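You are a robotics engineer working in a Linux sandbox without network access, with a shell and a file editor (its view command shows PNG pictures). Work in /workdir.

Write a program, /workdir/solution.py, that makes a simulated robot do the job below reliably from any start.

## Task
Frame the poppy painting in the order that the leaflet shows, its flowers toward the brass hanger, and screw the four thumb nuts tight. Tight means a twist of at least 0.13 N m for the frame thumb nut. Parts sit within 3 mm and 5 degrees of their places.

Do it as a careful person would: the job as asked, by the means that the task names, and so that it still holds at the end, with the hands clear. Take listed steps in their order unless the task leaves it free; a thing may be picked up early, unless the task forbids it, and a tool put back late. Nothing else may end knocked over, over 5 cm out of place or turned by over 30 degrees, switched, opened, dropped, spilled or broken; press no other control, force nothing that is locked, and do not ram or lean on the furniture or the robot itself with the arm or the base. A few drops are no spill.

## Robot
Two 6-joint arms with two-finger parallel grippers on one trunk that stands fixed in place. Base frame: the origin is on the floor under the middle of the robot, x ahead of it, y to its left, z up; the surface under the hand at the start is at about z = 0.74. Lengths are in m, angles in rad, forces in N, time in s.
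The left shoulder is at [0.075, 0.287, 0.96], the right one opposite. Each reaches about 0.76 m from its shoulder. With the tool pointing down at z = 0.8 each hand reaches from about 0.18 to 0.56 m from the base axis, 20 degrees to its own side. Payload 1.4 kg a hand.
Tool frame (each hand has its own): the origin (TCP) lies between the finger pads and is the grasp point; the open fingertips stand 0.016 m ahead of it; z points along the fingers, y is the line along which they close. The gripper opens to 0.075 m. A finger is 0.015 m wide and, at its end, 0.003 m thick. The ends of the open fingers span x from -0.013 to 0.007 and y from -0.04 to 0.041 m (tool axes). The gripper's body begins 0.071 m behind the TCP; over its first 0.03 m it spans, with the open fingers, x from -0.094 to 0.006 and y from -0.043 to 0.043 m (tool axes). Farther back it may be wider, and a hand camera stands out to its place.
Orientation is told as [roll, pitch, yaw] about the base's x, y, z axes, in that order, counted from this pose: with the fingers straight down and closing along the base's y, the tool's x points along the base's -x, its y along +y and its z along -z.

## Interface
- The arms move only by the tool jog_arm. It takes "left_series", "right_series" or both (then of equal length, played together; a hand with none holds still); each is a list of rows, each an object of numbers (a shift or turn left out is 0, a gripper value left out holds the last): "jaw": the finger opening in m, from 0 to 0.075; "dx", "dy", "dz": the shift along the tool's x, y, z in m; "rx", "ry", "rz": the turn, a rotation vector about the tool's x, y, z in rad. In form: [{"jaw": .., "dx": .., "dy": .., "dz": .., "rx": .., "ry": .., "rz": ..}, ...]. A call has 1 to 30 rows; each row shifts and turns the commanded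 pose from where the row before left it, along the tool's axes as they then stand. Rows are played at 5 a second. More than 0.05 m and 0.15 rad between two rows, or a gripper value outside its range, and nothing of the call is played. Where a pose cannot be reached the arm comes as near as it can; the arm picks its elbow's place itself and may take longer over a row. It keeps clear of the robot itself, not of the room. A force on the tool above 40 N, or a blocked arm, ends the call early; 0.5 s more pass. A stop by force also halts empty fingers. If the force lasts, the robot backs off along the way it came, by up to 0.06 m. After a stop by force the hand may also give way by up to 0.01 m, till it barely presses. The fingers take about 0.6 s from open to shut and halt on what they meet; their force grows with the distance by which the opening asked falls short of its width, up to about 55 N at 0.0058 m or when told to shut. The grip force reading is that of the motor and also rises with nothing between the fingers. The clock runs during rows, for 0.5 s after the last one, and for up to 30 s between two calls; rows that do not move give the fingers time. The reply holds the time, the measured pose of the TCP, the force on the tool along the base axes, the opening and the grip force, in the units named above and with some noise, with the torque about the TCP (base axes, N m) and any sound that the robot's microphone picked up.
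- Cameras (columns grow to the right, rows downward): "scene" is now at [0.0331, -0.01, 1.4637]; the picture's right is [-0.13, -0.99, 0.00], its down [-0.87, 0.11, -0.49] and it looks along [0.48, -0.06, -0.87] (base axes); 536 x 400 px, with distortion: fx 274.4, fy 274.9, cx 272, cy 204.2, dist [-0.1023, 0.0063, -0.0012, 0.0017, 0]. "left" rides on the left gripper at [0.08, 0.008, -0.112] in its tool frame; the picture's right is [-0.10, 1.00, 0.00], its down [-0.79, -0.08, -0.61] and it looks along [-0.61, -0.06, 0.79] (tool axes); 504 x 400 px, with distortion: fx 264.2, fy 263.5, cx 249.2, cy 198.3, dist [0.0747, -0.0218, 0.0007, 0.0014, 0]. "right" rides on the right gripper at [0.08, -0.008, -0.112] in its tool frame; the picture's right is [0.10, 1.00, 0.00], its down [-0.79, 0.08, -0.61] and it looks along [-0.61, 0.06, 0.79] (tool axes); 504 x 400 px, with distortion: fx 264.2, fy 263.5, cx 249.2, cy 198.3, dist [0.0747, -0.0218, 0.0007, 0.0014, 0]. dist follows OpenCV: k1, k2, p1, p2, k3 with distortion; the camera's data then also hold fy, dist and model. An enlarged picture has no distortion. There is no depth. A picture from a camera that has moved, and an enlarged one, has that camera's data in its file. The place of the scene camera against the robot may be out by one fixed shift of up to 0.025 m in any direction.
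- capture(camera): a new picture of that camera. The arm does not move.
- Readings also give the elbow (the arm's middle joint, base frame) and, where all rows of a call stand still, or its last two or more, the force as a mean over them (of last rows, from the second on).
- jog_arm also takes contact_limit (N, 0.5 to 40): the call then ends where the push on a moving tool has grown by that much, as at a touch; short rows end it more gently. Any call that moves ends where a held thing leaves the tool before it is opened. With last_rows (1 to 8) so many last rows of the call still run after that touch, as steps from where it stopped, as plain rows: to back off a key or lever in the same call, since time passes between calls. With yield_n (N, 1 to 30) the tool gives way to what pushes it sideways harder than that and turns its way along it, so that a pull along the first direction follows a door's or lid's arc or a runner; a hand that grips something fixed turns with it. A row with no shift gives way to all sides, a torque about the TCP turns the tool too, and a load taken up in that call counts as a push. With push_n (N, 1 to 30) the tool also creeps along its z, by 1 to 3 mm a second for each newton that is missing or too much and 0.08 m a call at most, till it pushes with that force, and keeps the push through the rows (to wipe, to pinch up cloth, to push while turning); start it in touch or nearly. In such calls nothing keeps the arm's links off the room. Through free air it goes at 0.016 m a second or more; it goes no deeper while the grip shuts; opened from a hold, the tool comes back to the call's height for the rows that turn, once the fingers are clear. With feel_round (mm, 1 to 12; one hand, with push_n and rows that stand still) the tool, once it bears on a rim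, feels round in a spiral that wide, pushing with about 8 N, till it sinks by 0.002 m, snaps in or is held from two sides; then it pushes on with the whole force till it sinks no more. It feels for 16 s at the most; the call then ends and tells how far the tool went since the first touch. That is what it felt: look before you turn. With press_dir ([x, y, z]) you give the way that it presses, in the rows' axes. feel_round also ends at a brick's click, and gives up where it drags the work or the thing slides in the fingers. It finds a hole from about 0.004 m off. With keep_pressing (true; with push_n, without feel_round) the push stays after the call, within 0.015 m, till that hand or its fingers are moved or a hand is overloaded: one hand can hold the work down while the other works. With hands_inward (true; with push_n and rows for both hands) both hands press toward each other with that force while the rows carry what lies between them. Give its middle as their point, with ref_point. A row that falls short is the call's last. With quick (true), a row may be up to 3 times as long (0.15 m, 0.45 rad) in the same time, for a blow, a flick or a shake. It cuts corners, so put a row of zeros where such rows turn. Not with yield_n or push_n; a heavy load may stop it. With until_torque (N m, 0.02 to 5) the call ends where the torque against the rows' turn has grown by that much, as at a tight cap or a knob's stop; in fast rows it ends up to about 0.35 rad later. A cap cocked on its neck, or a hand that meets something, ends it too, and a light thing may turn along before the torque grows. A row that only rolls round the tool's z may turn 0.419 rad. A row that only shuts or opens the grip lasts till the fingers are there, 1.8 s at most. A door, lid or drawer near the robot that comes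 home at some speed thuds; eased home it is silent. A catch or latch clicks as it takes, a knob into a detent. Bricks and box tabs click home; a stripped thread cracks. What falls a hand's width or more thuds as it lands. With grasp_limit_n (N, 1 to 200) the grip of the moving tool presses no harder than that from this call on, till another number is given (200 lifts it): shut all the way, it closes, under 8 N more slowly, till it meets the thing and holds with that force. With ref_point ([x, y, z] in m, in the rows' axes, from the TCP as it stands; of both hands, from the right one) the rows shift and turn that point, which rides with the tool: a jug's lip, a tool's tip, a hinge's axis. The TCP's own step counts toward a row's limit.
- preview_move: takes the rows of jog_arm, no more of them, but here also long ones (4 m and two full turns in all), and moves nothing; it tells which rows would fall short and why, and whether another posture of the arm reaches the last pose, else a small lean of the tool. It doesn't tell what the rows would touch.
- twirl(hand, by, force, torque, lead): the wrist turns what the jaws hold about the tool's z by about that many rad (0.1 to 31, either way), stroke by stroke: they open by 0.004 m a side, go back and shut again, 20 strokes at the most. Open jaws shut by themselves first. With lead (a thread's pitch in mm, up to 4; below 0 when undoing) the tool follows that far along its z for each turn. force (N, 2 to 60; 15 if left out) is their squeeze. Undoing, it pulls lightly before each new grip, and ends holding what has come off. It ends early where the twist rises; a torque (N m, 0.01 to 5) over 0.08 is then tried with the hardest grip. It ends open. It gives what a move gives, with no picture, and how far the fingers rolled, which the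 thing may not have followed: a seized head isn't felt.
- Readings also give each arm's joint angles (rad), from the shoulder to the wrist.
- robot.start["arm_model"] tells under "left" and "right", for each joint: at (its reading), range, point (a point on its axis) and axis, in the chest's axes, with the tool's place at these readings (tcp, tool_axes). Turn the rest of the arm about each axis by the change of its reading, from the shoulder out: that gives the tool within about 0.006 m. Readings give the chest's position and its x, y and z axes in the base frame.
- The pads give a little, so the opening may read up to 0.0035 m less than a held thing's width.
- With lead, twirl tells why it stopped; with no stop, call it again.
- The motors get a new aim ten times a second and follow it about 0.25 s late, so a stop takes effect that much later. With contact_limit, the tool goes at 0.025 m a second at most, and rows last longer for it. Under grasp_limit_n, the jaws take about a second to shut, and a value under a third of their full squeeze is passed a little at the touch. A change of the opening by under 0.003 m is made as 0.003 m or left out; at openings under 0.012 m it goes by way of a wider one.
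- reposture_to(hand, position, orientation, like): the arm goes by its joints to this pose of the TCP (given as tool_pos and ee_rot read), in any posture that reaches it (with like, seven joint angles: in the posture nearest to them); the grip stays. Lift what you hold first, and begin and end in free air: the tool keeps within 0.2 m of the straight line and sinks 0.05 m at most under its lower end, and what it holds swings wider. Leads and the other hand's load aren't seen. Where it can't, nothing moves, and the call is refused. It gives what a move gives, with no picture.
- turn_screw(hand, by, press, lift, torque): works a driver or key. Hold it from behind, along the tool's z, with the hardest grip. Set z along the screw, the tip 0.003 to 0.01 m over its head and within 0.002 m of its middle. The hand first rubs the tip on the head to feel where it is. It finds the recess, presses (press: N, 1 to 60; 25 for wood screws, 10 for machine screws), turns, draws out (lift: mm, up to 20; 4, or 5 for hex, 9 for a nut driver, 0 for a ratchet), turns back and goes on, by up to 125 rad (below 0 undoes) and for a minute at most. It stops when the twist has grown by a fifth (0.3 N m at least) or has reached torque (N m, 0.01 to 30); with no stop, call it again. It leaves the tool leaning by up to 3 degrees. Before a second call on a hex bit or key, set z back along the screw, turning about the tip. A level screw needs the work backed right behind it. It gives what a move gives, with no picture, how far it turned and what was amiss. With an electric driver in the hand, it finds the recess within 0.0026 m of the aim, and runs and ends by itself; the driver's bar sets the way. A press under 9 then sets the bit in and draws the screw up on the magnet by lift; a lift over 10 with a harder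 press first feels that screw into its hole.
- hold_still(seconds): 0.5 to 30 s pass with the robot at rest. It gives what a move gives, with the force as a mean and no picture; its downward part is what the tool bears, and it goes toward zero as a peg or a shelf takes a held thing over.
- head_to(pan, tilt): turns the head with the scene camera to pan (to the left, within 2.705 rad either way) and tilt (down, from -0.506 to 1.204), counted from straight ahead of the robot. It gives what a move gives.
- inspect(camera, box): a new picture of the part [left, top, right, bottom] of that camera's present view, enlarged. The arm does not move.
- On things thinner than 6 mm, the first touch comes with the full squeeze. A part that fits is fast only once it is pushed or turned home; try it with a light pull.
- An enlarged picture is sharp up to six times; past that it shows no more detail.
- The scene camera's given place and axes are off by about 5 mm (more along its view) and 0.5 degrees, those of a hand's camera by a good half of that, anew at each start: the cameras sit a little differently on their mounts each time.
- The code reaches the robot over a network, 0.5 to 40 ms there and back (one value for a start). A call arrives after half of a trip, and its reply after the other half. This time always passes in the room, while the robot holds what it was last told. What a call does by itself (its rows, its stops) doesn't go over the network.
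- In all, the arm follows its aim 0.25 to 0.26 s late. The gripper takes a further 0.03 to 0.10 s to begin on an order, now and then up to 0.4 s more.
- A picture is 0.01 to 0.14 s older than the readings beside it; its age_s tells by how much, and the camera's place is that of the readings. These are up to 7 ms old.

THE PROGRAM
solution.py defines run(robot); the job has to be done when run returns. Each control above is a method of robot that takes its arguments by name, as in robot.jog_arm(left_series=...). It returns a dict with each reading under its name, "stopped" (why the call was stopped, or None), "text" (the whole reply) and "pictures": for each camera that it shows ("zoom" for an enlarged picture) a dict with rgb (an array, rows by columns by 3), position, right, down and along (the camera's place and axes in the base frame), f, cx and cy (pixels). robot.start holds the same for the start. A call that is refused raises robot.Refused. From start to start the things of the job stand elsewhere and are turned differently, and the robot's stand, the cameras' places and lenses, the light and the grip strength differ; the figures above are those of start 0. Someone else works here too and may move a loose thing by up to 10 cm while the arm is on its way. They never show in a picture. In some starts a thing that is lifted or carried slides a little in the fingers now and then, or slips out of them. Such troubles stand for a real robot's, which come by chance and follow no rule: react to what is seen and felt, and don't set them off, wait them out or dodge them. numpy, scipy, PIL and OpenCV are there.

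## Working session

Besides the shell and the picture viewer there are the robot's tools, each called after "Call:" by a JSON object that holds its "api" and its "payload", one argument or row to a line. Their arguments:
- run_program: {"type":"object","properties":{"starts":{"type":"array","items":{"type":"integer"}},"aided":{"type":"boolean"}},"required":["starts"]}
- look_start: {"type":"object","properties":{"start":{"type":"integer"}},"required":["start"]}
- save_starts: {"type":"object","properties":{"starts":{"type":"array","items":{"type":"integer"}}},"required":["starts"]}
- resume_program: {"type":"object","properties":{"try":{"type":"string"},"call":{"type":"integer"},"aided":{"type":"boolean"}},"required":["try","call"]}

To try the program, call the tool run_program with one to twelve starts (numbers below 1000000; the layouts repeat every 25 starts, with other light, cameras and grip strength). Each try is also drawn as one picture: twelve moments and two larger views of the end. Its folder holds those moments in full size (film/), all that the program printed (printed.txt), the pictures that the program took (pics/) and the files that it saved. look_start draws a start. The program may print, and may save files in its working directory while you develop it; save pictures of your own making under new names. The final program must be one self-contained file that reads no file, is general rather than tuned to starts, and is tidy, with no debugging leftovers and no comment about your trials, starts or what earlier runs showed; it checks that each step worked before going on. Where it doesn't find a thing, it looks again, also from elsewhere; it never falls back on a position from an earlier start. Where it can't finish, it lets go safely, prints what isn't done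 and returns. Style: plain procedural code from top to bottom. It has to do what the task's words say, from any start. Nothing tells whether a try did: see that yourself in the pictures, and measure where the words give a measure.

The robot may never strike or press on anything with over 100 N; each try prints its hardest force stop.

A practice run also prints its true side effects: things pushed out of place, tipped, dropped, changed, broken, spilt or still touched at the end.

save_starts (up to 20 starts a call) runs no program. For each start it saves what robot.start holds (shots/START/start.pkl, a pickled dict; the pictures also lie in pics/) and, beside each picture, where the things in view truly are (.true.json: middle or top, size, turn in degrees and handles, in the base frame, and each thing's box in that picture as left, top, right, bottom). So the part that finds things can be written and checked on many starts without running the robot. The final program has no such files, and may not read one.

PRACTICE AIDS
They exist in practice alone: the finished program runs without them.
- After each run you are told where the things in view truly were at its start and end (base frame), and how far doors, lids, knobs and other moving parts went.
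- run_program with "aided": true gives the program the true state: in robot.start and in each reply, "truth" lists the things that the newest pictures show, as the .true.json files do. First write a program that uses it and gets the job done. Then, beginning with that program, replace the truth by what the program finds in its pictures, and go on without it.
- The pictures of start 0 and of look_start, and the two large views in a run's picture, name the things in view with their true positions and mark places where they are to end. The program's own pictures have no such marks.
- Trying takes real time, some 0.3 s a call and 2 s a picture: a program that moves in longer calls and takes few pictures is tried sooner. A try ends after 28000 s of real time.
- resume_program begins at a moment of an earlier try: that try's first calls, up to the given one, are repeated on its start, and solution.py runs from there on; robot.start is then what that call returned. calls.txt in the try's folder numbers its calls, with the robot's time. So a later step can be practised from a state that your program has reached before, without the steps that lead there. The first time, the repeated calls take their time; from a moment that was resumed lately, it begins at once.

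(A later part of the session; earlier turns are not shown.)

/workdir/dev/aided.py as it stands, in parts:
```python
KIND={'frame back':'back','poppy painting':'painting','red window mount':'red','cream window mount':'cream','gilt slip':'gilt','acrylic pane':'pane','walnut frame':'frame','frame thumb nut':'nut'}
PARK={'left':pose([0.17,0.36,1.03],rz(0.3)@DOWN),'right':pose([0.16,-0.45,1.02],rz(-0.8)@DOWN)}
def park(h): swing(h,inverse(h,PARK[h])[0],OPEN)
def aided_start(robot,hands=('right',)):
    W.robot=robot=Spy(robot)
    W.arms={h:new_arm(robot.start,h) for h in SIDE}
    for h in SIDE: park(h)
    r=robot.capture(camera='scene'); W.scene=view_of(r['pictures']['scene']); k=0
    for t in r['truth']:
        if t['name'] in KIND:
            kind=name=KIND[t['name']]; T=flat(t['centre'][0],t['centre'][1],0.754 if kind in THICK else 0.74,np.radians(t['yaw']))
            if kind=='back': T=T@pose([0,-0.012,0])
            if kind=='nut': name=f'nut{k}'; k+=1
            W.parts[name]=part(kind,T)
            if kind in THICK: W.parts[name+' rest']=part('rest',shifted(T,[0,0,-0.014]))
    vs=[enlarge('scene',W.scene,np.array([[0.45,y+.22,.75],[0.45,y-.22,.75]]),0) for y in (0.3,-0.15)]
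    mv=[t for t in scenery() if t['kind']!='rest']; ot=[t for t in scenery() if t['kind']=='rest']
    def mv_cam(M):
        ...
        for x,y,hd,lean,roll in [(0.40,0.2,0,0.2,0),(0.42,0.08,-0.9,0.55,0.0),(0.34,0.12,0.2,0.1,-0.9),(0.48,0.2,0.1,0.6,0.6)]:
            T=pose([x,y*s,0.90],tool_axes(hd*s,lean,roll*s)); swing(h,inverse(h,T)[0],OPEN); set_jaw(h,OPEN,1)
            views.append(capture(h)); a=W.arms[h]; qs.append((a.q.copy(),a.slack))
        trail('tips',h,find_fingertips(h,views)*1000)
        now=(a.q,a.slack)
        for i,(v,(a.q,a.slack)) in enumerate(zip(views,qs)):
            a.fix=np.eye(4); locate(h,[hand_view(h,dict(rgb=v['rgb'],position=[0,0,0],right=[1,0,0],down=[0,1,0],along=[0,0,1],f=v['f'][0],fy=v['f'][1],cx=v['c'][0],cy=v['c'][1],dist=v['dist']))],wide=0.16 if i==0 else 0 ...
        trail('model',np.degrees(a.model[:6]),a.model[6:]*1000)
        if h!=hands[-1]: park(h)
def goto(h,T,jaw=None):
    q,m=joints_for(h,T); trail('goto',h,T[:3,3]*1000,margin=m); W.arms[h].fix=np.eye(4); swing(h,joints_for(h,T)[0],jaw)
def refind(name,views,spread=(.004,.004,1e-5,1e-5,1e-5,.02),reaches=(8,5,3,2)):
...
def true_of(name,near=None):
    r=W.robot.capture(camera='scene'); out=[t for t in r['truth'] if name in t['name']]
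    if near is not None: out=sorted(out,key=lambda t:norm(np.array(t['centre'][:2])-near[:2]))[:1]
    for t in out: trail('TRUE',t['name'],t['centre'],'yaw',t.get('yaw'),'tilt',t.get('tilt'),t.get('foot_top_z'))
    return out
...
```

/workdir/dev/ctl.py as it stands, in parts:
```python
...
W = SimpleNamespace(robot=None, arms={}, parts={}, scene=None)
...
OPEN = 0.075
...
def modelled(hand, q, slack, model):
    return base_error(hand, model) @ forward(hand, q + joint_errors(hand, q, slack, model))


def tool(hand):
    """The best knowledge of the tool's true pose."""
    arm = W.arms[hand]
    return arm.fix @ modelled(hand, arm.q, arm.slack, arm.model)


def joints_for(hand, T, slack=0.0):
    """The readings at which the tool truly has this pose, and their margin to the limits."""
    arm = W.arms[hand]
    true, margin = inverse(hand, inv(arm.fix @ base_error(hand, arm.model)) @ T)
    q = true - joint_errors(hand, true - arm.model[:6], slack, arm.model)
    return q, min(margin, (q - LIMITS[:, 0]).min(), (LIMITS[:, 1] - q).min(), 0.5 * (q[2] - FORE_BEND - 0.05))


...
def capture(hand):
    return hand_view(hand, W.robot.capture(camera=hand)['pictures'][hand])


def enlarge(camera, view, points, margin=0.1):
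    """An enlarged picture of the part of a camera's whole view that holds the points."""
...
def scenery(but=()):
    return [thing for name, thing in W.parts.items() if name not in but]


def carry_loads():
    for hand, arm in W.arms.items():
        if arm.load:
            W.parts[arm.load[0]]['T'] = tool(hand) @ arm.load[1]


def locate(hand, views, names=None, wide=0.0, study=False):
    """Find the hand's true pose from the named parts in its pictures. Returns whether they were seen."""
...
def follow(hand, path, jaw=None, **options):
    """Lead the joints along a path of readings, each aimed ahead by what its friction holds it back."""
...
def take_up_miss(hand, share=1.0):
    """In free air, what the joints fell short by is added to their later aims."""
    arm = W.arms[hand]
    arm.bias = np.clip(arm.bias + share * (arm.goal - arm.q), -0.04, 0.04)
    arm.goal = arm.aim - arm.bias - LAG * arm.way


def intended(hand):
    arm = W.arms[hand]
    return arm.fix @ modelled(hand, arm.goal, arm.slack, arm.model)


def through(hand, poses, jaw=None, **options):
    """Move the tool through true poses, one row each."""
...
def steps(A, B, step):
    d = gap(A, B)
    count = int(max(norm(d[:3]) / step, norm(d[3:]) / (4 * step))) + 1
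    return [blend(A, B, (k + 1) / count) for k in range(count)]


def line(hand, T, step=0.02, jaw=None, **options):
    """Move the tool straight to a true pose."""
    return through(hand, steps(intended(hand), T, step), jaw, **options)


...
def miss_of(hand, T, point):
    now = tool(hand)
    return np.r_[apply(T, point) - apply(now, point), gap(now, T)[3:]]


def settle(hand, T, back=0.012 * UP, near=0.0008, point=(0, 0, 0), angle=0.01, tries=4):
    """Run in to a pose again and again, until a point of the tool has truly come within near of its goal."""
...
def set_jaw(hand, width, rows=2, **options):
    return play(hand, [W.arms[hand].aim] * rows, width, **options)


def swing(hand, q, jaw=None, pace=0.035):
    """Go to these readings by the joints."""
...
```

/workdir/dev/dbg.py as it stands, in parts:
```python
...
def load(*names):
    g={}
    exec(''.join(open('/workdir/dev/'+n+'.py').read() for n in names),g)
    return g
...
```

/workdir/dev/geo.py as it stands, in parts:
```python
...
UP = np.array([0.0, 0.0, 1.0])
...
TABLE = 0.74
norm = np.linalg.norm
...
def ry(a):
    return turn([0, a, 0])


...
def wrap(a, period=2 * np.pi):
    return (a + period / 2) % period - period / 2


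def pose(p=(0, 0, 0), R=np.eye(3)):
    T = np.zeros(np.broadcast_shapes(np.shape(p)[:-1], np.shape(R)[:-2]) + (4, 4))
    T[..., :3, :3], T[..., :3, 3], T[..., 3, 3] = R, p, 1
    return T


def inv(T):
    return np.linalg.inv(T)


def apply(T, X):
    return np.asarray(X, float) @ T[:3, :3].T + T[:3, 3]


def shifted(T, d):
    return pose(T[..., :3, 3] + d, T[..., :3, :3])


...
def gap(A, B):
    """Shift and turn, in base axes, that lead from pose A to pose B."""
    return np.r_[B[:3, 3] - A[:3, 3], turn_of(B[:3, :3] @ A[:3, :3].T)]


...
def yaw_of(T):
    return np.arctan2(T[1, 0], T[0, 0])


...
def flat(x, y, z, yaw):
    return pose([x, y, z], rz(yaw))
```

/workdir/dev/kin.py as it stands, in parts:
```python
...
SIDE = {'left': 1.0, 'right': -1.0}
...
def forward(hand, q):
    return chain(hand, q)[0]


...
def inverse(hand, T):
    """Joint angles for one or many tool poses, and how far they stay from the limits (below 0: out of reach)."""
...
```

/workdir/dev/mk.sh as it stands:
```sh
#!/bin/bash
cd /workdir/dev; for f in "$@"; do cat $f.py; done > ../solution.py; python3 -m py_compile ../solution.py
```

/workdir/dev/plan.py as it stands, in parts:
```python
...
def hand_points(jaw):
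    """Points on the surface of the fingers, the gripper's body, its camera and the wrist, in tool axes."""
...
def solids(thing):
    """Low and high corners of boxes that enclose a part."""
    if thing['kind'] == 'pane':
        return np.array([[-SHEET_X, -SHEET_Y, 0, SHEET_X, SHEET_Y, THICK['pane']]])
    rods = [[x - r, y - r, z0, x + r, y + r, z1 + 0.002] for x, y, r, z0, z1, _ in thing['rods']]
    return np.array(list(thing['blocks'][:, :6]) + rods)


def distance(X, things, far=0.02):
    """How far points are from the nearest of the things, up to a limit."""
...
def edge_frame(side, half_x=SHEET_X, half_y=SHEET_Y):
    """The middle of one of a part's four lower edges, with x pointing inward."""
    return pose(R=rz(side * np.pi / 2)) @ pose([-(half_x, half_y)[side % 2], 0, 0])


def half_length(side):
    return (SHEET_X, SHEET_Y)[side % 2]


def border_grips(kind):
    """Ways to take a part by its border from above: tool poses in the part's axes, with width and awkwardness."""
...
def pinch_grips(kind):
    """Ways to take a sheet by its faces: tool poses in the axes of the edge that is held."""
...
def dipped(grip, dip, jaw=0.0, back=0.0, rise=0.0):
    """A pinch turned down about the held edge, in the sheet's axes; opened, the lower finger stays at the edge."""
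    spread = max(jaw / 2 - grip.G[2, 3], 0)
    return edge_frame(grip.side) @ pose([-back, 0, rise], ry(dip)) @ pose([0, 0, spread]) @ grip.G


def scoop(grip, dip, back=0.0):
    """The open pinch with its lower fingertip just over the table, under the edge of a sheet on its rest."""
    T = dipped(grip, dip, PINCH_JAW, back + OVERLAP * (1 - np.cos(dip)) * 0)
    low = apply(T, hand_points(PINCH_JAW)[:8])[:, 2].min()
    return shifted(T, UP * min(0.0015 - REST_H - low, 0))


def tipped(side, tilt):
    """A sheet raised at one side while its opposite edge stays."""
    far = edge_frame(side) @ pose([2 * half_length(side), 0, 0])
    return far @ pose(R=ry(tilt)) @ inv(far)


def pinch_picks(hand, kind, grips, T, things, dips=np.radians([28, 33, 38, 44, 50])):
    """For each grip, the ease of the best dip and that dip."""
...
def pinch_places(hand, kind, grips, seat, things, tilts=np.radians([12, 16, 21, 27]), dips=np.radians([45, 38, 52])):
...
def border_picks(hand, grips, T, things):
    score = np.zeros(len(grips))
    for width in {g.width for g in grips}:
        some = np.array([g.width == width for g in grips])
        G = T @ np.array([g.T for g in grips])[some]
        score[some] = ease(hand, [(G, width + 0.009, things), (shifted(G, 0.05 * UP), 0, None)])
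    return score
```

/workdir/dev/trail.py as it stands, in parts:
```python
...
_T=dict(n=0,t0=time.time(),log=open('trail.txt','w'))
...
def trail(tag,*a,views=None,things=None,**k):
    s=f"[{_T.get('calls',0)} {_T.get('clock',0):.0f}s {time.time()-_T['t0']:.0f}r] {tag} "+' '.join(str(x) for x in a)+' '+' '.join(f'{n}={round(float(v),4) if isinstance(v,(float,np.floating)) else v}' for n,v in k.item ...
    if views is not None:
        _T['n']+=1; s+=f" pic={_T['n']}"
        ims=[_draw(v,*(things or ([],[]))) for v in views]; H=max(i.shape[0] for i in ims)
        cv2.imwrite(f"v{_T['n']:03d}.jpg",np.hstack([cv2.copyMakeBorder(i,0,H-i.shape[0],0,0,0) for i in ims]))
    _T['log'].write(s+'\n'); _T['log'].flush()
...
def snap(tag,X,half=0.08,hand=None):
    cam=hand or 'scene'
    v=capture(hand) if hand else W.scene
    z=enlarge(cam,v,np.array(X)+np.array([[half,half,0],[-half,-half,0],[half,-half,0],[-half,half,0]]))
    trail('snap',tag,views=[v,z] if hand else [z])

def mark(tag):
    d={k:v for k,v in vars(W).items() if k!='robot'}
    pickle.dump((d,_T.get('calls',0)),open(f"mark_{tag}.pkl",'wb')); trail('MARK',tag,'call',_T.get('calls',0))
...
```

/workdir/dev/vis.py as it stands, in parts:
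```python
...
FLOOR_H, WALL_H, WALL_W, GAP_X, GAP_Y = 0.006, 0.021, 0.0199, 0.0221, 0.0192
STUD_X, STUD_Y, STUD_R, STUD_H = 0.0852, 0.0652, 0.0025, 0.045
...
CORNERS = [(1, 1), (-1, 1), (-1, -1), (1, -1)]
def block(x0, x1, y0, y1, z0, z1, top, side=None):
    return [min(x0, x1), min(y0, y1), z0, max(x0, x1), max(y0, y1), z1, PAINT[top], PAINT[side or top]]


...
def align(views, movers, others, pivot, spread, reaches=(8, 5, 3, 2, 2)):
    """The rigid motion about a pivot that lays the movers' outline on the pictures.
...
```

```bash
cd /workdir/dev; cat > act.py <<'E'

# ---------------------------------------------------------------- going about

def obstacles(but=()):
    return scenery(but) + W.room


def corners_of(name):
    boxes = solids(W.parts[name])
    return np.array(list(itertools.product(*zip(boxes[:, :3].min(0), boxes[:, 3:].max(0)))))


def travel(hand, T, jaw=None):
    """Swing by the joints to a pose, raised on the way as far as hand and load need to pass over things."""
    arm = W.arms[hand]
    start = arm.goal.copy()
    arm.fix = np.eye(4)
    end = joints_for(hand, T)[0]
    rough = [forward(hand, start + (end - start) * s) for s in np.linspace(0, 1, 9)]
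    length = sum(max(norm(gap(a, b)[:3]), 0.33 * norm(gap(a, b)[3:])) for a, b in zip(rough, rough[1:]))
    share = np.linspace(0, 1, int(length / (0.025 if arm.load else 0.035)) + 4)
    poses = np.array([modelled(hand, start + (end - start) * s, 0, arm.model) for s in 0.5 * share + 0.5 * share ** 2 * (3 - 2 * share)])
    points, things = hand_points(arm.jaw), obstacles(arm.load[:1] if arm.load else ())
    if arm.load:
        low, high = corners_of(arm.load[0])[[0, -1]]
        spread = np.stack(np.meshgrid(*[np.linspace(a, b, n) for a, b, n in zip(low, high, (11, 9, 2))]), -1)
        points = np.vstack([points, apply(arm.load[1], spread.reshape(-1, 3))])
    X = points @ np.swapaxes(poses[:, :3, :3], 1, 2) + poses[:, None, :3, 3]
    lifts = np.arange(0, 0.16, 0.015)
    room = np.array([np.minimum(distance(X + lift * UP, things), X[..., 2] + lift - TABLE - 0.015).min(1) for lift in lifts])
    wanted = np.minimum(0.018, np.interp(share, [0, 0.25, 0.75, 1], [room[0, 0], 0.018, 0.018, room[0, -1]]))
    lift = lifts[np.minimum(room - wanted + 0.001, 0).argmax(0)]
    lift = np.array([(lift - 0.015 * np.abs(np.arange(len(lift)) - k)).max() for k in range(len(lift))])
    path = [joints_for(hand, shifted(P, up * UP))[0] for P, up in zip(poses, lift)]
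    path += [joints_for(hand, shifted(T, up * UP))[0] for up in np.arange(lift[-1] - 0.015, -0.001, -0.015)]
    trail('travel', hand, T[:3, 3] * 1000, lift=lift.max(), room=(room - wanted).max(0).min(), margin=joints_for(hand, T)[1])
    stop = follow(hand, path, jaw)
    take_up_miss(hand, 0.6)
    return stop


def hand_views(hand, views):
    return [dict(view, T=tool(hand) @ W.arms[hand].camera) for view in views]


def refit(name, views, spread, reaches=(8, 5, 3, 2), pivot=(0, 0, 0)):
    """Lay a part's outline on the pictures. spread holds how far it may move along and about its own axes."""
    thing = W.parts[name]
    axes = np.kron(np.eye(2), thing['T'][:3, :3])
    covariance = axes @ np.diag(np.maximum(spread, 1e-5) ** 2) @ axes.T
    motion, share, count, _ = align(views, [thing], scenery([name]), apply(thing['T'], pivot), covariance, reaches)
    trail('refit', name, gap(thing['T'], motion @ thing['T']) * 1000, share=share, count=count, views=views,
          things=([dict(thing, T=motion @ thing['T'])], scenery([name])))
    if share > 0.4 and count > 20:
        thing['T'] = motion @ thing['T']
    return share * (count > 20)


def sight(hand, name, first=False):
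    """Look with a hand's camera, and make the hand's pose agree with a part's."""
    view = capture(hand)
    if first:
        locate(hand, [view], wide=0.06, study=True)
        refit(name, hand_views(hand, [view]), [0.005, 0.005, 0, 0, 0, 0.04], (12, 8, 5, 3))
    locate(hand, [view], [name])
    return hand_views(hand, [view])


def scene_view(points):
    return enlarge('scene', W.scene, points, 0.08)


def hold(hand, name):
    W.arms[hand].load = (name, inv(tool(hand)) @ W.parts[name]['T'])


def in_pocket(name):
    D = inv(W.parts['back']['T']) @ W.parts[name]['T']
    return np.r_[D[:3, 3] - [0, 0, SEAT[name]], D[2, :2], wrap(yaw_of(D), np.pi)]


# ---------------------------------------------------------------- the layers

def choose(name, back):
    """The easiest way to bring a layer from where it lies into the back."""
    ways, T = [], W.parts[name]['T']
    there, here = obstacles([name]), obstacles([name, 'back']) + [dict(W.parts['back'], T=back)]
    pinched = name in ('painting', 'pane')
    grips = pinch_grips(name) if pinched else border_grips(name)
    for hand in SIDE:
        first, dips = pinch_picks(hand, name, grips, T, there) if pinched else (border_picks(hand, grips, T, there), None)
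        able = np.nonzero(first > 0)[0]
        for flip in (0, np.pi)[:1 if name == 'painting' else 2] if len(able) else ():
            seat = flat(0, 0, SEAT[name], flip)
            if pinched:
                second, tilts, frees = pinch_places(hand, name, [grips[k] for k in able], back @ seat, here)
            else:
                second = border_picks(hand, [grips[k] for k in able], shifted(back @ seat, 0.003 * UP), here)
            for i, k in enumerate(able):
                way = SimpleNamespace(hand=hand, grip=grips[k], seat=seat, ease=min(first[k], second[i]))
                way.score = way.ease - grips[k].cost + 0.02 * (hand == 'right')
                if pinched:
                    way.dip, way.tilt, way.free = dips[k], tilts[i], frees[i]
                    way.score -= 0.3 * way.dip + 0.3 * way.tilt
                ways.append(way)
    return max(ways, key=lambda way: way.score + 10 * (way.ease > 0), default=None)


def measure_load(hand, name, view):
    """See how a part that is held by its border sits in the fingers."""
    carry_loads()
    refit(name, [view], [0.002, 0.002, 0.002, 0.03, 0.03, 0.02], (10, 6, 3, 2), inv(W.arms[hand].load[1])[:3, 3])
    hold(hand, name)


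def take_by_border(hand, name, grip, force):
    def over(height):
        return shifted(W.parts[name]['T'] @ grip.T, height * UP)

    travel(hand, over(0.045), grip.width + 0.009)
    sight(hand, name, True)
    settle(hand, over(0.012), near=0.003, tries=2)
    sight(hand, name)
    line(hand, over(0), 0.004)
    trail('at grip', miss_of(hand, over(0), (0, 0, 0)) * 1000)
    sight(hand, name)
    trail('at grip', miss_of(hand, over(0), (0, 0, 0)) * 1000)
    set_jaw(hand, 0.0, 6, grasp_limit_n=force)
    hold(hand, name)
    trail('jaw', W.arms[hand].jaw, _T['last'][hand + '_grip_force'])
    line(hand, over(0.045), 0.01)
    measure_load(hand, name, capture(hand))


def lay_by_border(hand, name, way):
    arm = W.arms[hand]
    rim = STUD_H if name == 'frame' else WALL_H

    def over(height):
        return shifted(W.parts['back']['T'] @ way.seat, (height - SEAT[name]) * UP) @ inv(arm.load[1])

    travel(hand, over(STUD_H + 0.03))
    measure_load(hand, name, sight(hand, 'back', True)[0])
    for attempt in range(4):
        settle(hand, over(rim + 0.003), near=0.0007, point=arm.load[1][:3, 3], angle=0.008, tries=3)
        measure_load(hand, name, sight(hand, 'back')[0])
        off = in_pocket(name)
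        trail('over', name, off * 1000)
        if np.abs(off[:2]).max() + 0.06 * abs(off[5]) < 0.0008:
            break
    tips = apply(inv(arm.load[1]), hand_points(way.grip.width)[:, :])[:, 2].min()
    depth = SEAT[name] + max(-tips, 0) + 0.0005
    trail('depth', depth)
    through(hand, steps(intended(hand), shifted(intended(hand), (depth - off[2] - SEAT[name]) * UP), 0.003))
    trail('down', in_pocket(name) * 1000, arm.force)
    set_jaw(hand, way.grip.width + 0.007, 3)
    arm.load = None
    W.parts[name]['T'] = W.parts['back']['T'] @ way.seat
    line(hand, shifted(intended(hand), 0.05 * UP), 0.012)
    inspect_seat(hand, name)


def inspect_seat(hand, name):
    views = sight(hand, 'back')
    refit(name, views, [0.002, 0.002, 0.003, 0.05, 0.05, 0.02], (10, 6, 3, 2))
    trail('SEAT', name, in_pocket(name) * 1000)
    check_truth(name)


def take_by_pinch(hand, name, way):
    arm, grip = W.arms[hand], way.grip

    def at(back, height=0.0):
        return shifted(W.parts[name]['T'] @ scoop(grip, way.dip, back), height * UP)

    travel(hand, at(0.018, 0.04), PINCH_JAW)
    sight(hand, name, True)
    settle(hand, at(0.018, 0.006), near=0.002, tries=2)
    sight(hand, name)
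    line(hand, at(0.016), 0.003)
    take_up_miss(hand, 0.5)
    line(hand, at(0), 0.004)
    sight(hand, name)
    trail('scooped', miss_of(hand, at(0), (0, 0, 0)) * 1000, arm.force)
    check_truth(name)
    T = W.parts[name]['T']
    level = inv(T) @ tool(hand)
    lift = []
    for s in np.linspace(0, 1, 9)[1:]:
        edge = tipped(grip.side, s * (way.dip - 0.014 / (2 * half_length(grip.side)))) @ edge_frame(grip.side)
        lift.append(T @ shifted(dipped(grip, way.dip, PINCH_JAW + s * (0.003 - PINCH_JAW)), edge[:3, 3] - edge_frame(grip.side)[:3, 3]))
    set_jaw(hand, 0.0, 6, grasp_limit_n=5)
    trail('closed', arm.jaw, _T['last'][hand + '_grip_force'], arm.force); check_truth(name); snap('closed', tool(hand)[:3, 3], 0.05)
    through(hand, lift)
    trail('lifted', arm.jaw, _T['last'][hand + '_grip_force'], arm.force); check_truth(name)
    set_jaw(hand, 0.0, 2, grasp_limit_n=30)
    arm.load = (name, inv(grip.T))
    line(hand, shifted(lift[-1], 0.035 * UP), 0.01)
    trail('up', arm.jaw, _T['last'][hand + '_grip_force'], arm.force)
    measure_pinch(hand, name, True)
    check_truth(name); true_of('rest', T[:3, 3])


def measure_pinch(hand, name, first=False):
    carry_loads()
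    view = scene_view(np.vstack([apply(W.parts[n]['T'], corners_of(n)) for n in ([name] if first else [name, 'back'])]))
    if not first:
        motion = align([view], [W.parts['back']], scenery(['back']), W.parts['back']['T'][:3, 3], [0.003, 0.003, 1e-5, 1e-5, 1e-5, 0.01], (8, 5, 3, 2))[0]
        view['T'] = inv(motion) @ view['T']
    refit(name, [view], [0.003, 0.003, 0.0003, 0.01, 0.01, 0.04], (14, 8, 5, 3, 2), inv(W.arms[hand].load[1])[:3, 3])
    hold(hand, name)


def lay_by_pinch(hand, name, way):
    arm, grip = W.arms[hand], way.grip
    side = edge_frame(grip.side)
    far = apply(side, [2 * half_length(grip.side), 0, 0])

    def over(height, short=0.0):
        sheet = pose(-short * side[:3, 0] + (height - SEAT[name]) * UP) @ tipped(grip.side, way.tilt)
        return W.parts['back']['T'] @ way.seat @ sheet @ inv(arm.load[1])

    travel(hand, over(STUD_H + 0.02, 0.003))
    sight(hand, 'back', True)
    measure_pinch(hand, name)
    for attempt in range(4):
        goal = over(WALL_H + 0.004, 0.003)
        settle(hand, goal, near=0.0007, point=apply(arm.load[1], far), angle=0.015, tries=3)
        sight(hand, 'back')
        measure_pinch(hand, name)
        off = miss_of(hand, over(WALL_H + 0.004, 0.003), apply(arm.load[1], far))
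        off = (W.parts['back']['T'] @ way.seat @ side)[:3, :3].T @ off[:3]
        trail('over', name, off * 1000); check_truth(name)
        if abs(off[1]) < 0.0005 and abs(off[0]) < 0.002:
            break
    mark(name + '_over')
    through(hand, steps(intended(hand), shifted(intended(hand), (SEAT[name] + 0.001 - WALL_H - 0.004 + off[2]) * UP), 0.003))
    trail('down', arm.force); check_truth(name)
    seat = W.parts['back']['T'] @ way.seat
    slide = inv(seat) @ intended(hand) @ inv(pose(-0.003 * side[:3, 0]) @ tipped(grip.side, way.tilt) @ grip.T)
    rise = WALL_H + 0.009 - SEAT[name]
    last = np.arcsin(rise / (2 * half_length(grip.side)))
    poses, jaws = [], []
    for s in np.linspace(0, 1, 11)[1:]:
        tilt, dip = way.tilt + s * (last - way.tilt), way.tilt + s * (way.free - way.tilt)
        edge = tipped(grip.side, tilt) @ side
        jaws.append(0.013 + s * 0.007)
        poses.append(seat @ shifted(dipped(grip, dip, jaws[-1]), edge[:3, 3] - side[:3, 3]) @ inv(grip.T) @ inv(arm.load[1]))
    set_jaw(hand, 0.013, 3)
    arm.load = None
    check_truth(name)
    through(hand, poses, jaws)
    check_truth(name); snap('low', seat[:3, 3], 0.1)
    line(hand, poses[-1] @ pose([0, 0, -0.022]), 0.003)
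    W.parts[name]['T'] = seat
    line(hand, shifted(intended(hand), 0.04 * UP), 0.012)
    inspect_seat(hand, name)
E
python3 - <<'E'
s=open('aided.py').read()
s=s.replace("def park(h): swing(h,inverse(h,PARK[h])[0],OPEN)","""def park(h):
    if hasattr(W,'room'): travel(h,PARK[h],OPEN)
    else: swing(h,inverse(h,PARK[h])[0],OPEN)
def box(T,*b): return {'kind':'box','T':T,'blocks':np.array([block(*b,'unsure')]),'rods':np.zeros((0,6))}
def make_room():
    P=W.parts
    ymax=max(0.43,max(apply(P[n]['T'],[[i*a,j*b,0] for i,j in CORNERS])[:,1].max() for n,a,b in (('frame',.096,.076),('pane',.075,.055)))+0.02)
    x=np.mean([P[n]['T'][0,3] for n in ('back','frame','painting')])+0.16
    W.room=[box(pose(),-0.3,0.17,-0.43,0.43,0.7,0.90),box(pose(),-0.3,1,ymax,1,0.7,1.5),box(pose([x,0,0.74],ry(0.45)),0,0.1,-0.25,0.21,0,0.3)]
def check_truth(name):
    r=W.robot.capture(camera='scene'); d={KIND.get(t['name']):t for t in r.get('truth') or []}
    if name in d and 'back' in d:
        t,b=d[name],d['back']; B=flat(*b['centre'][:2],0.74,np.radians(b['yaw']))@pose([0,-0.012,0])
        trail('TRUE',name,t['centre'],'yaw',t['yaw'],'tilt',t['tilt'],t['foot_top_z'],'in back',apply(inv(B),t['centre'])*1000,'back',b['centre'],b['yaw'])
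    elif name in d: t=d[name]; trail('TRUE',name,t['centre'],'yaw',t['yaw'],'tilt',t['tilt'],t['foot_top_z'])""")
s=s.replace("""        if h!=hands[-1]: park(h)
""","""        if h!=hands[-1]: park(h)
    make_room()
""")
open('aided.py','w').write(s)
E
cat > exp14.py <<'E'
def run(robot):
    aided_start(robot,('left','right')); mark('cal'); last='right'
    for name in LAYERS:
        way=choose(name,W.parts['back']['T']); h=way.hand
        trail('WAY',name,h,way.ease,way.grip.side,{k:round(np.degrees(v)) for k,v in vars(way).items() if k in('dip','tilt','free')},way.grip.cost)
        if h!=last: park(last)
        last=h
        if name in('painting','pane'): take_by_pinch(h,name,way); mark(name+'_held'); lay_by_pinch(h,name,way)
        else: take_by_border(h,name,way.grip,35 if name=='frame' else 10); lay_by_border(h,name,way)
        mark(name)
    park(last)
E
./mk.sh geo kin vis ctl plan act trail aided exp14
```

```text
(no output)
```

Call:
{"api": "run_program", "payload": {
  "starts": [24],
  "aided": true
}}

```text
start 24: the program ran to its end; ended at 371 s after 249 calls; force stops 0; side effects: none; picture: runs/019_start24/film.png
truly, at the start (base frame, m): frame back middle [0.494, -0.022, 0.763], turned -89.0 degrees; poppy painting middle [0.518, -0.281, 0.755], turned -91.0 degrees; red window mount middle [0.325, 0.062, 0.755], turned -88.0 degrees; cream window mount middle [0.33, -0.32, 0.755], turned -94.0 degrees; gilt slip middle [0.303, -0.121, 0.755], turned -76.0 degrees; acrylic pane middle [0.278, 0.232, 0.755], turned -88.0 degrees; walnut frame middle [0.537, 0.26, 0.746], turned -59.0 degrees; frame thumb nut middle [0.57, -0.169, 0.746], turned 73.0 degrees; frame thumb nut middle [0.525, -0.398, 0.746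], turned 31.0 degrees; frame thumb nut middle [0.633, -0.003, 0.746], turned -169.0 degrees; frame thumb nut middle [0.441, -0.397, 0.746], turned -45.0 degrees; sheet rest middle [0.33, -0.32, 0.747], turned -94.0 degrees; sheet rest middle [0.278, 0.232, 0.747], turned -88.0 degrees; sheet rest middle [0.303, -0.121, 0.747], turned -76.0 degrees; sheet rest middle [0.518, -0.281, 0.747], turned -91.0 degrees; sheet rest middle [0.325, 0.062, 0.747], turned -88.0 degrees
truly, at the end (base frame, m): frame back middle [0.505, -0.021, 0.763], turned -84.0 degrees; poppy painting middle [0.493, -0.023, 0.749], turned -84.0 degrees; red window mount middle [0.493, -0.022, 0.752], turned -84.0 degrees; cream window mount middle [0.492, -0.022, 0.755], turned -84.0 degrees; gilt slip middle [0.299, -0.125, 0.749], turned -75.0 degrees; acrylic pane middle [0.493, -0.022, 0.758], turned -84.0 degrees; walnut frame middle [0.537, 0.26, 0.746], turned -59.0 degrees; frame thumb nut middle [0.57, -0.169, 0.746], turned 73.0 degrees; frame thumb nut middle [0.525, -0.398, 0.746], turned 31.0 degrees; frame thumb nut middle [0.633, -0.003, 0.746], turned -169.0 degrees; frame thumb nut middle [0.441, -0.397, 0.746], turned -45.0 degrees; sheet rest middle [0.278, 0.232, 0.747], turned -88.0 degrees; red tube middle [0.313, -0.539, 0.748], turned -5.0 degrees; sheet rest middle [0.33, -0.32, 0.747], turned -94.0 degrees; white box right front ear middle [0.278, -0.652, 0.741], turned to -0.0 degrees (shut 90.0, open 0.0); white box inner wall middle [0.383, -0.6, 0.741], turned to -0.0 degrees (shut 90.0, open 0.0)
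truly, parts that move: white box inner wall turns from 90 (shut) to 0 (open) degrees: -0 at the start, -0 to -0 on the way, -0 at the end; white box wall top turns from 90 (shut) to 0 (open) degrees: -0 at the start, -0 to -0 on the way, -0 at the end; white box right front ear turns from 90 (shut) to 0 (open) degrees: -0 at the start, -0 to -0 on the way, -0 at the end
```

```bash
cd /workdir/runs/019_start24; sed -n '12,200p' trail.txt | cut -c1-210
```

```text
[30 44s 27r] model [ 0.84 -0.6   0.16  1.29  0.6  -2.42] [ 2.04  2.97 -4.34  6.99 10.51 -2.81  1.41 -3.19 -1.97  3.88] 
[30 44s 27r] MARK cal call 30 
[30 44s 29r] WAY painting right 1.0 1 {'dip': 38, 'tilt': 21, 'free': 45} 0.0 
[30 44s 29r] travel right [ 449.32 -280.04  804.85] lift=0.015 room=0.002 margin=0.3849
[32 51s 32r] locate right share=0.9773 count=178 off=[-0.57 -0.46 -5.52 -2.63 24.78 -0.95] pic=9
[32 51s 32r] refit painting [ -1.43  -0.41   0.     0.    -0.   -14.71] share=0.8101 count=66 pic=10
[32 51s 32r] locate right share=0.9873 count=80 off=[ 0.89  0.   -0.39  4.45  5.52 -1.56] pic=11
[33 54s 33r] settle right 0 [-1.25 -2.02 -1.83  4.61  1.11 -1.77] 
[34 56s 34r] settle right 1 [ 0.17 -2.54  0.97 -1.7   5.32 -8.98] 
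[35 56s 34r] locate right share=1.0 count=95 off=[-1.4  -1.67  0.85 -1.46 -8.69 -6.93] pic=12
[38 59s 36r] locate right share=0.9588 count=97 off=[-0.33  2.16  0.49 -1.74 -3.1  -2.98] pic=13
[38 59s 36r] scooped [-0.43 -0.99 -0.82 -0.75  7.11  5.66] [-3.4  0.8 -0.6] 
[39 59s 36r] TRUE painting [0.518, -0.281, 0.755] yaw -91.0 tilt 0 [0.754, 0.757] in back [259.38  31.48  15.  ] back [0.494, -0.022, 0.763] -89.0 
[40 62s 38r] closed 0.006 9.1 [0.  0.3 2.3] 
[41 62s 39r] TRUE painting [0.537, -0.283, 0.763] yaw -92.0 tilt 12 [0.749, 0.776] in back [261.71  50.44  23.  ] back [0.494, -0.022, 0.763] -89.0 
[42 62s 39r] snap closed  pic=14
[43 65s 42r] lifted 0.0027 8.5 [-0.7  0.1 -4.3] 
[44 65s 42r] TRUE painting [0.526, -0.283, 0.78] yaw -90.0 tilt 37 [0.746, 0.815] in back [261.52  39.44  40.  ] back [0.494, -0.022, 0.763] -89.0 
[46 68s 44r] up 0.0022 26.1 [-0.3 -0.3 -3.3] 
[47 68s 44r] refit painting [-0.77  0.75  0.23  1.21  4.35  7.17] share=0.3774 count=80 pic=15
[48 68s 45r] TRUE painting [0.522, -0.284, 0.808] yaw -90.0 tilt 38 [0.773, 0.843] in back [262.45  35.42  68.  ] back [0.494, -0.022, 0.763] -89.0 
[49 68s 45r] TRUE sheet rest [0.505, -0.282, 0.747] yaw -90.0 tilt 0 [0.74, 0.754] 
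[49 68s 45r] MARK painting_held call 49 
[49 68s 45r] travel right [428.78 -23.64 847.54] lift=0.015 room=0.002 margin=0.6463
[51 71s 48r] locate right share=0.7488 count=166 off=[ 4.23 -1.7   0.33 -6.78  0.12  5.13] pic=16
[51 71s 48r] refit back [ 0.04  0.03 -0.    0.    0.   -0.02] share=0.7889 count=150 pic=17
[51 71s 48r] locate right share=0.8056 count=150 off=[-0.1   0.04  0.05 -0.67 -0.32 -0.3 ] pic=18
[52 71s 49r] refit painting [ 1.55  0.13 -0.24  1.33 -1.71  3.53] share=0.8992 count=232 pic=19
[53 74s 51r] settle right 0 [-0.2  -1.14  2.13  3.7  -4.63 -2.7 ] 
[54 76s 52r] settle right 1 [-0.25 -0.24 -1.03 -1.34  2.13 -0.62] 
[55 79s 54r] settle right 2 [ 0.54  0.28  1.08  3.66 -3.85 -2.18] 
[56 79s 54r] locate right share=0.8041 count=78 off=[-0.12  0.13  0.33 -0.16  1.05 -0.3 ] pic=20
[57 79s 55r] refit painting [ 0.19 -0.01 -0.15 -0.89  2.78  0.83] share=0.836 count=209 pic=21
[57 79s 55r] over painting [0.58 0.16 1.16] 
[58 79s 55r] TRUE painting [0.483, -0.022, 0.787] yaw -88.0 tilt 21 [0.766, 0.809] in back [-0.19  1.   47.  ] back [0.494, -0.022, 0.763] -89.0 
[58 79s 55r] MARK painting_over call 58 
[59 81s 57r] down [-0.6 -2.6  3. ] 
[60 81s 57r] TRUE painting [0.483, -0.022, 0.77] yaw -89.0 tilt 21 [0.749, 0.792] in back [-0.19  1.   30.  ] back [0.494, -0.022, 0.763] -89.0 
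[62 82s 58r] TRUE painting [0.482, -0.022, 0.768] yaw -89.0 tilt 20 [0.748, 0.788] in back [-0.21  0.   28.  ] back [0.494, -0.022, 0.763] -89.0 
[64 85s 61r] TRUE painting [0.484, -0.023, 0.763] yaw -89.0 tilt 14 [0.748, 0.777] in back [ 0.83  1.98 23.  ] back [0.494, -0.022, 0.763] -89.0 
[65 85s 61r] snap low  pic=22
[68 88s 63r] locate right share=0.9455 count=105 off=[-0.29 -0.33 -0.57  0.21  1.25  0.53] pic=23
[68 88s 63r] refit painting [-0.36 -0.84  0.21  2.97 -1.78  2.72] share=0.8545 count=49 pic=24
[68 88s 63r] SEAT painting [ 0.83 -0.38  0.21 -2.93  1.85  2.72] 
[69 88s 64r] TRUE painting [0.482, -0.023, 0.749] yaw -89.0 tilt 0 [0.748, 0.751] in back [ 0.79 -0.02  9.  ] back [0.494, -0.022, 0.763] -89.0 
[69 88s 64r] MARK painting call 69 
[69 88s 64r] WAY red right 0.21836431914113016 2 {} 0.03764012244017012 
[69 88s 64r] travel right [324.54  -2.98 814.09] lift=0.0 room=0.002 margin=0.6994
[71 93s 66r] locate right share=0.9132 count=450 off=[-0.19  0.66  0.55 -0.61 -8.8   0.17] pic=25
[71 93s 67r] refit red [-0.06 -0.01 -0.   -0.    0.   -0.29] share=0.9151 count=194 pic=26
[71 93s 67r] locate right share=0.9481 count=201 off=[-0.43  0.12  0.6  -3.23 -2.61 -1.06] pic=27
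[72 96s 68r] settle right 0 [ 1.62 -0.85 -0.85  3.11  5.51 -4.35] 
[73 96s 68r] locate right share=0.9279 count=193 off=[ 0.04 -0.37  0.51 -1.18  3.13 -2.03] pic=28
[74 98s 69r] at grip [ 0.15  0.76  0.67 -2.73 -2.35  5.62] 
[75 98s 69r] locate right share=0.8687 count=176 off=[-1.11  0.77  0.31 -1.31  2.27  0.53] pic=29
[75 98s 69r] at grip [ 1.26 -0.    0.36 -1.41 -4.62  5.09] 
[76 100s 71r] jaw 0.0202 11.3 
[78 102s 73r] refit red [-0.7   0.22  1.   -3.88  1.24 -4.15] share=0.733 count=131 pic=30
[78 102s 73r] travel right [482.6  -86.77 828.24] lift=0.0 room=0.002 margin=0.4495
[80 104s 76r] locate right share=0.8476 count=229 off=[ -0.18  -1.39  -1.81   1.49 -13.41  -1.51] pic=31
[80 104s 77r] refit back [-0.05  0.01  0.    0.   -0.    1.53] share=0.8671 count=138 pic=32
[80 104s 77r] locate right share=0.8544 count=136 off=[ 0.04  0.18  0.26 -2.03  1.92 -0.52] pic=33
[80 104s 77r] refit red [  1.91   0.18  -1.99  -2.67 -13.77   0.37] share=0.6009 count=129 pic=34
[81 108s 80r] settle right 0 [ 0.76 -0.82 -1.92  0.92  1.08 -3.02] 
[82 110s 82r] settle right 1 [ 0.32 -0.57  0.7   3.99 -0.32 -2.89] 
[83 112s 84r] settle right 2 [ 1.02 -0.83 -0.65  0.97 -0.88 -1.01] 
[84 112s 84r] locate right share=0.75 count=134 off=[-0.58 -0.51  0.56 -0.38  2.31 -1.23] pic=35
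[84 112s 85r] refit red [-1.29  0.17  1.56  4.69 14.04  3.88] share=0.585 count=151 pic=36
[84 112s 85r] over red [ -0.55  -2.83  17.75  -3.79 -17.14   3.64] 
[85 115s 87r] settle right 0 [-0.96 -0.59 -0.46 -3.29  0.36  2.65] 
[86 117s 89r] settle right 1 [ 1.24 -0.08  0.4  -0.75 -1.39 -1.78] 
[87 120s 91r] settle right 2 [ 0.42 -1.03  0.66 -2.64 -2.82 -4.34] 
[88 120s 92r] locate right share=0.7797 count=139 off=[-0.02  0.38 -0.13  0.9   0.92  1.29] pic=37
[88 120s 92r] refit red [-0.85 -0.37  1.04 -7.48  6.56 -7.89] share=0.619 count=159 pic=38
[88 120s 92r] over red [ -1.09  -1.36  15.3    3.66 -10.4   -2.27] 
[89 122s 94r] settle right 0 [ 1.14 -1.17  0.03 -0.81 -0.16 -1.64] 
[90 124s 97r] settle right 1 [ 1.1  -0.37  0.11  2.14  2.81 -1.  ] 
[91 127s 99r] settle right 2 [ 0.5  -1.53 -0.92  0.08 -2.09 -1.7 ] 
[92 127s 99r] locate right share=0.8218 count=145 off=[ 0.24 -0.39 -0.06  0.08 -0.06  0.2 ] pic=39
[92 127s 99r] refit red [-0.16 -0.16  0.31 -2.63  0.56 -1.71] share=0.5873 count=150 pic=40
[92 127s 99r] over red [-0.99 -0.41 16.17  2.56 -2.65  0.19] 
[93 129s 102r] settle right 0 [-0.07 -1.52 -0.54 -0.26  1.01 -4.83] 
[94 132s 104r] settle right 1 [ 0.68 -0.65  0.18  1.81  1.22 -0.21] 
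[95 134s 106r] settle right 2 [ 1.68 -1.35  0.62 -2.4  -2.49 -4.85] 
[96 134s 106r] locate right share=0.7443 count=134 off=[ 0.18 -0.61  0.28  0.05  0.1  -1.54] pic=41
[96 134s 106r] refit red [-0.25 -0.21  0.34 -2.52  2.7  -1.02] share=0.6096 count=154 pic=42
[96 134s 106r] over red [-0.58 -1.63 14.99 -0.07 -5.3   2.28] 
[96 134s 106r] depth 0.0159935512966097 
[97 135s 108r] down [-0.67 -1.3  12.89 -1.55 -1.8   1.87] [ 1.3 -0.4  5.4] 
[100 138s 110r] locate right share=0.6684 count=125 off=[-3.04  0.33 -1.2  -2.66 -5.55 -7.53] pic=43
[100 138s 110r] refit red [ -1.83   1.08  12.27  -0.82 -12.43  -0.02] share=0.7539 count=194 pic=44
[100 138s 110r] SEAT red [-1.13 -1.8  12.27  1.12 12.4  -0.02] 
[101 138s 110r] TRUE red [0.482, -0.021, 0.765] yaw -88.0 tilt 0 [0.763, 0.766] in back [-1.21  0.02 25.  ] back [0.494, -0.022, 0.763] -89.0 
[101 138s 110r] MARK red call 101 
[101 138s 110r] WAY cream right 1.0 1 {} 0.007640122440170118 
[101 138s 110r] travel right [ 282.85 -318.73  814.09] lift=0.0 room=0.002 margin=0.5371
[103 142s 113r] locate right share=0.8631 count=211 off=[-1.7   0.06  1.89  0.18 15.21 -2.27] pic=45
[103 142s 113r] refit cream [ 0.    0.    0.   -0.    0.   -0.16] share=1.0 count=186 pic=46
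[103 142s 113r] locate right share=1.0 count=186 off=[-0.1   0.03 -0.14  0.06 -1.56 -0.16] pic=47
[104 145s 114r] settle right 0 [ 2.57 -1.    2.31  3.06 -7.83 -2.36] 
[105 148s 115r] settle right 1 [-0.64 -1.04 -0.03 -3.56  0.64 -9.56] 
[106 148s 115r] locate right share=0.9217 count=206 off=[ 0.54 -0.81  0.09  1.25 -0.66 -2.67] pic=48
[107 149s 116r] at grip [-0.26  0.11 -0.09 -2.77 -0.68 -2.1 ] 
[108 149s 116r] locate right share=0.9074 count=202 off=[-0.15  0.04 -0.17 -0.32 -0.38 -0.64] pic=49
[108 149s 116r] at grip [-0.12  0.07  0.08 -2.46 -0.3  -1.46] 
[109 151s 118r] jaw 0.0155 7.2 
[111 153s 120r] refit cream [-0.28 -1.    0.29  0.08  0.82 -3.19] share=0.8444 count=162 pic=50
[111 153s 120r] travel right [436.39 -26.01 829.22] lift=0.0 room=0.002 margin=0.4704
[113 157s 125r] locate right share=0.6128 count=221 off=[ -1.61  -1.1   -0.34   3.16   3.25 -12.15] pic=51
[113 157s 125r] refit back [ -1.94   0.54   0.     0.    -0.   -20.87] share=0.8899 count=98 pic=52
[113 157s 125r] locate right share=0.8899 count=98 off=[ 0.2   1.2  -0.92 -0.31  1.35 -4.52] pic=53
[113 157s 125r] refit cream [-0.11 -0.15  0.04 -2.84  3.8   2.33] share=0.8506 count=151 pic=54
[114 160s 128r] settle right 0 [ 0.94 -0.82 -1.19 -3.85  1.73 -3.87] 
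[115 163s 131r] settle right 1 [ 0.27 -0.18 -1.12  2.91  0.02  0.5 ] 
[116 165s 133r] settle right 2 [ 0.1  -0.79 -0.82  0.89 -0.05 -1.7 ] 
[117 165s 134r] locate right share=0.8268 count=108 off=[ 0.6  -0.11  0.74 -0.01 -1.01 -0.46] pic=55
[117 165s 134r] refit cream [ 0.1   0.05  0.39  6.22 -6.76 -1.02] share=0.7468 count=186 pic=56
[117 165s 134r] over cream [-0.71  0.61 14.01 -5.29  7.75  0.24] 
[117 165s 134r] depth 0.01617889732729842 
[118 166s 136r] down [-0.58  0.62 10.91 -5.15  7.85 -1.88] [ 0.6 -0.4  4.5] 
[121 169s 139r] locate right share=0.7639 count=111 off=[-0.53  0.18 -1.75 -0.29  1.36 -1.1 ] pic=57
[121 169s 139r] refit cream [-0.43  1.12  3.54 36.85 79.09  1.83] share=0.75 count=69 pic=58
[121 169s 139r] SEAT cream [ -1.13  -0.43   3.54 -37.14 -78.83   0.36] 
[122 169s 139r] TRUE cream [0.481, -0.022, 0.768] yaw -88.0 tilt 8 [0.754, 0.782] in back [-0.23 -1.   28.  ] back [0.494, -0.022, 0.763] -89.0 
[122 169s 139r] MARK cream call 122 
[122 169s 140r] WAY gilt left -0.009324070974074672 3 {} 0.11807963267948965 
[122 169s 140r] travel right [ 160. -450. 1020.] lift=0.0 room=0.002 margin=0.0292
[123 176s 142r] travel left [346.37 -93.32 814.05] lift=0.0 room=-0.0091 margin=0.6298
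[125 181s 145r] locate left share=0.3124 count=159 off=[12.72  3.8  -5.82 24.15 27.16 -8.04] pic=59
[125 181s 145r] refit gilt [-11.38  -8.56   0.    -0.     0.     3.23] share=0.362 count=80 pic=60
[125 181s 145r] locate left share=0.1959 count=49 off=[-0.2   2.86 -6.33  2.08 -1.72 -2.02] pic=61
[126 184s 146r] settle left 0 [-0.6  -5.36 -6.04 -6.87  9.85 27.95] 
[127 186s 148r] settle left 1 [-6.89  1.24 -5.95  6.87 26.12 25.22] 
[128 186s 148r] locate left share=0.0 count=0 off=[0. 0. 0. 0. 0. 0.] pic=62
[129 188s 149r] at grip [ -8.51   3.82 -17.    19.87  37.87  22.38] 
[130 188s 150r] locate left share=0.0045 count=1 off=[-0.33 -0.08  0.46 -0.11  0.21 -0.04] pic=63
[130 188s 150r] at grip [ -8.51   3.82 -17.    19.87  37.87  22.38] 
[131 191s 152r] jaw 0.0 7.6 
[133 192s 153r] refit gilt [ -3.41   3.26  -2.3   96.1   49.25 -13.95] share=0.1614 count=36 pic=64
[133 192s 153r] travel left [534.07 -13.78 831.05] lift=0.0 room=0.002 margin=-0.0453
[135 195s 155r] locate left share=0.2713 count=105 off=[  6.49 -10.62   4.58 262.35   6.39 -87.12] pic=65
[135 195s 155r] refit back [-6.63 -4.83  0.   -0.    0.   88.6 ] share=0.3135 count=58 pic=66
[135 195s 155r] locate left share=0.1547 count=28 off=[-0.41  0.67 -0.53  0.75 -0.82 -1.58] pic=67
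[135 195s 156r] refit gilt [  0.68  -1.14  -0.87  19.47 -11.83   6.24] share=0.0273 count=6 pic=68
[136 198s 159r] settle left 0 [ 19.33  27.33  -3.19 -16.88  -8.95  16.07] 
[137 200s 161r] settle left 1 [16.61 30.48 -3.57  3.62 10.19 22.77] 
[138 203s 164r] settle left 2 [17.85 26.71 -3.83  0.49 -5.12 19.93] 
[139 203s 165r] locate left share=0.2373 count=42 off=[-1.89 -2.13  4.56 -2.7   1.22 -1.51] pic=69
[139 203s 165r] refit gilt [ 1.15 -3.42  0.52  8.66 46.21 63.7 ] share=0.1358 count=33 pic=70
[139 203s 165r] over gilt [ 26.65 -17.94  12.83   0.52  -5.11 -19.93] 
[140 205s 168r] settle left 0 [16.84 25.72 -3.79 -6.22 -1.91 17.36] 
[141 208s 171r] settle left 1 [17.62 26.48 -3.95 -2.41 -6.3  17.88] 
[142 210s 174r] settle left 2 [18.15 26.9  -3.97  0.14 -9.48 20.6 ] 
[143 210s 174r] locate left share=0.1776 count=27 off=[-1.22  0.93  4.37 -1.55  2.2  -1.79] pic=71
[143 210s 175r] refit gilt [ 1.14 -3.25  0.45 10.09 45.39 61.99] share=0.1475 count=36 pic=72
[143 210s 175r] over gilt [ 26.84 -18.24  12.97   0.2   -9.48 -20.6 ] 
[144 212s 177r] settle left 0 [ 18.23  26.58  -3.59   3.87 -10.77  21.05] 
[145 215s 180r] settle left 1 [17.83 25.7  -3.7  -0.77 -8.45 20.21] 
[146 217s 182r] settle left 2 [18.52 26.31 -3.3   5.12 -9.18 22.15] 
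[147 217s 183r] locate left share=0.1729 count=23 off=[ 2.79  0.99 -2.12  1.06 -1.96 -0.28] pic=73
[147 217s 183r] refit gilt [ 0.9  -3.35  0.93 15.79 49.71 62.44] share=0.1067 count=24 pic=74
[147 217s 183r] over gilt [ 26.25 -18.6   12.3    5.19  -9.14 -22.12] 
[148 220s 186r] settle left 0 [ 18.33  26.9   -3.45   6.74 -11.35  16.3 ] 
[149 222s 188r] settle left 1 [ 18.47  26.55  -3.54   3.42 -15.22  20.79] 
[150 224s 191r] settle left 2 [ 18.28  26.88  -3.09   5.85 -12.57  17.14] 
[151 224s 191r] locate left share=0.1353 count=18 off=[ 2.57  0.81 -1.95  0.96 -1.69 -0.18] pic=75
[151 224s 192r] refit gilt [ 1.48 -3.98  0.39  1.39 40.45 60.67] share=0.1319 count=31 pic=76
[151 224s 192r] over gilt [ 26.81 -18.37  12.09   5.91 -12.54 -17.1 ] 
[151 224s 192r] depth 0.017121479853102403 
[152 226s 194r] down [ 27.17 -18.85  11.58   8.55 -15.44  -9.68] [ 3.3  1.3 15.2] 
[155 229s 197r] locate left share=0.2229 count=39 off=[-3.04 -2.18 -1.01 -2.13  2.16 -2.17] pic=77
[155 229s 198r] refit gilt [0. 0. 0. 0. 0. 0.] share=0.0 count=0 pic=78
[155 229s 198r] SEAT gilt [-0.  0.  0.  0. -0.  0.] 
[156 229s 198r] TRUE gilt [0.299, -0.125, 0.749] yaw -75.0 tilt 8 [0.74, 0.759] in back [  85.91 -199.29    9.  ] back [0.502, -0.021, 0.763] -85.0 
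[156 229s 198r] MARK gilt call 156 
[156 229s 200r] WAY pane right -0.11552348990859214 2 {'dip': 38, 'tilt': 21, 'free': 52} 0.05 
[156 229s 200r] travel left [ 170.  360. 1030.] lift=0.0 room=-0.0019 margin=-0.0198
[157 236s 203r] travel right [291.25 144.04 804.85] lift=0.0 room=0.002 margin=0.8153
[159 245s 208r] locate right share=0.808 count=185 off=[ -0.93   1.97   0.86  -2.47 -11.55  -7.22] pic=79
[159 245s 208r] refit pane [-0.    0.02 -0.   -0.    0.   -0.2 ] share=0.791 count=159 pic=80
[159 245s 208r] locate right share=0.7861 count=158 off=[-0.04  0.08 -0.02  0.17 -1.02  0.09] pic=81
[160 248s 209r] settle right 0 [  3.78  -3.22   0.79   4.06  -0.48 -11.18] 
[161 250s 210r] settle right 1 [ 3.33 -1.23  0.47  1.85 -0.4  -5.95] 
[162 250s 211r] locate right share=0.7104 count=158 off=[ 3.03 -1.53 -0.02  2.26  2.31 -6.7 ] pic=82
[165 253s 212r] locate right share=0.6951 count=156 off=[-3.45  0.77 -0.68 -1.19  1.1   4.53] pic=83
[165 253s 212r] scooped [ 4.23 -0.93  0.35 -5.57  6.87 -8.69] [-2.  -3.2  0. ] 
[166 253s 213r] TRUE pane [0.278, 0.232, 0.755] yaw -88.0 tilt 0 [0.754, 0.756] in back [-275.34 -187.31   15.  ] back [0.505, -0.021, 0.763] -84.0 
[167 256s 214r] closed 0.0121 5.2 [-1.7 -3.1  1.2] 
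[168 256s 215r] TRUE pane [0.277, 0.237, 0.756] yaw -88.0 tilt 1 [0.753, 0.759] in back [-280.42 -187.78   16.  ] back [0.505, -0.021, 0.763] -84.0 
```

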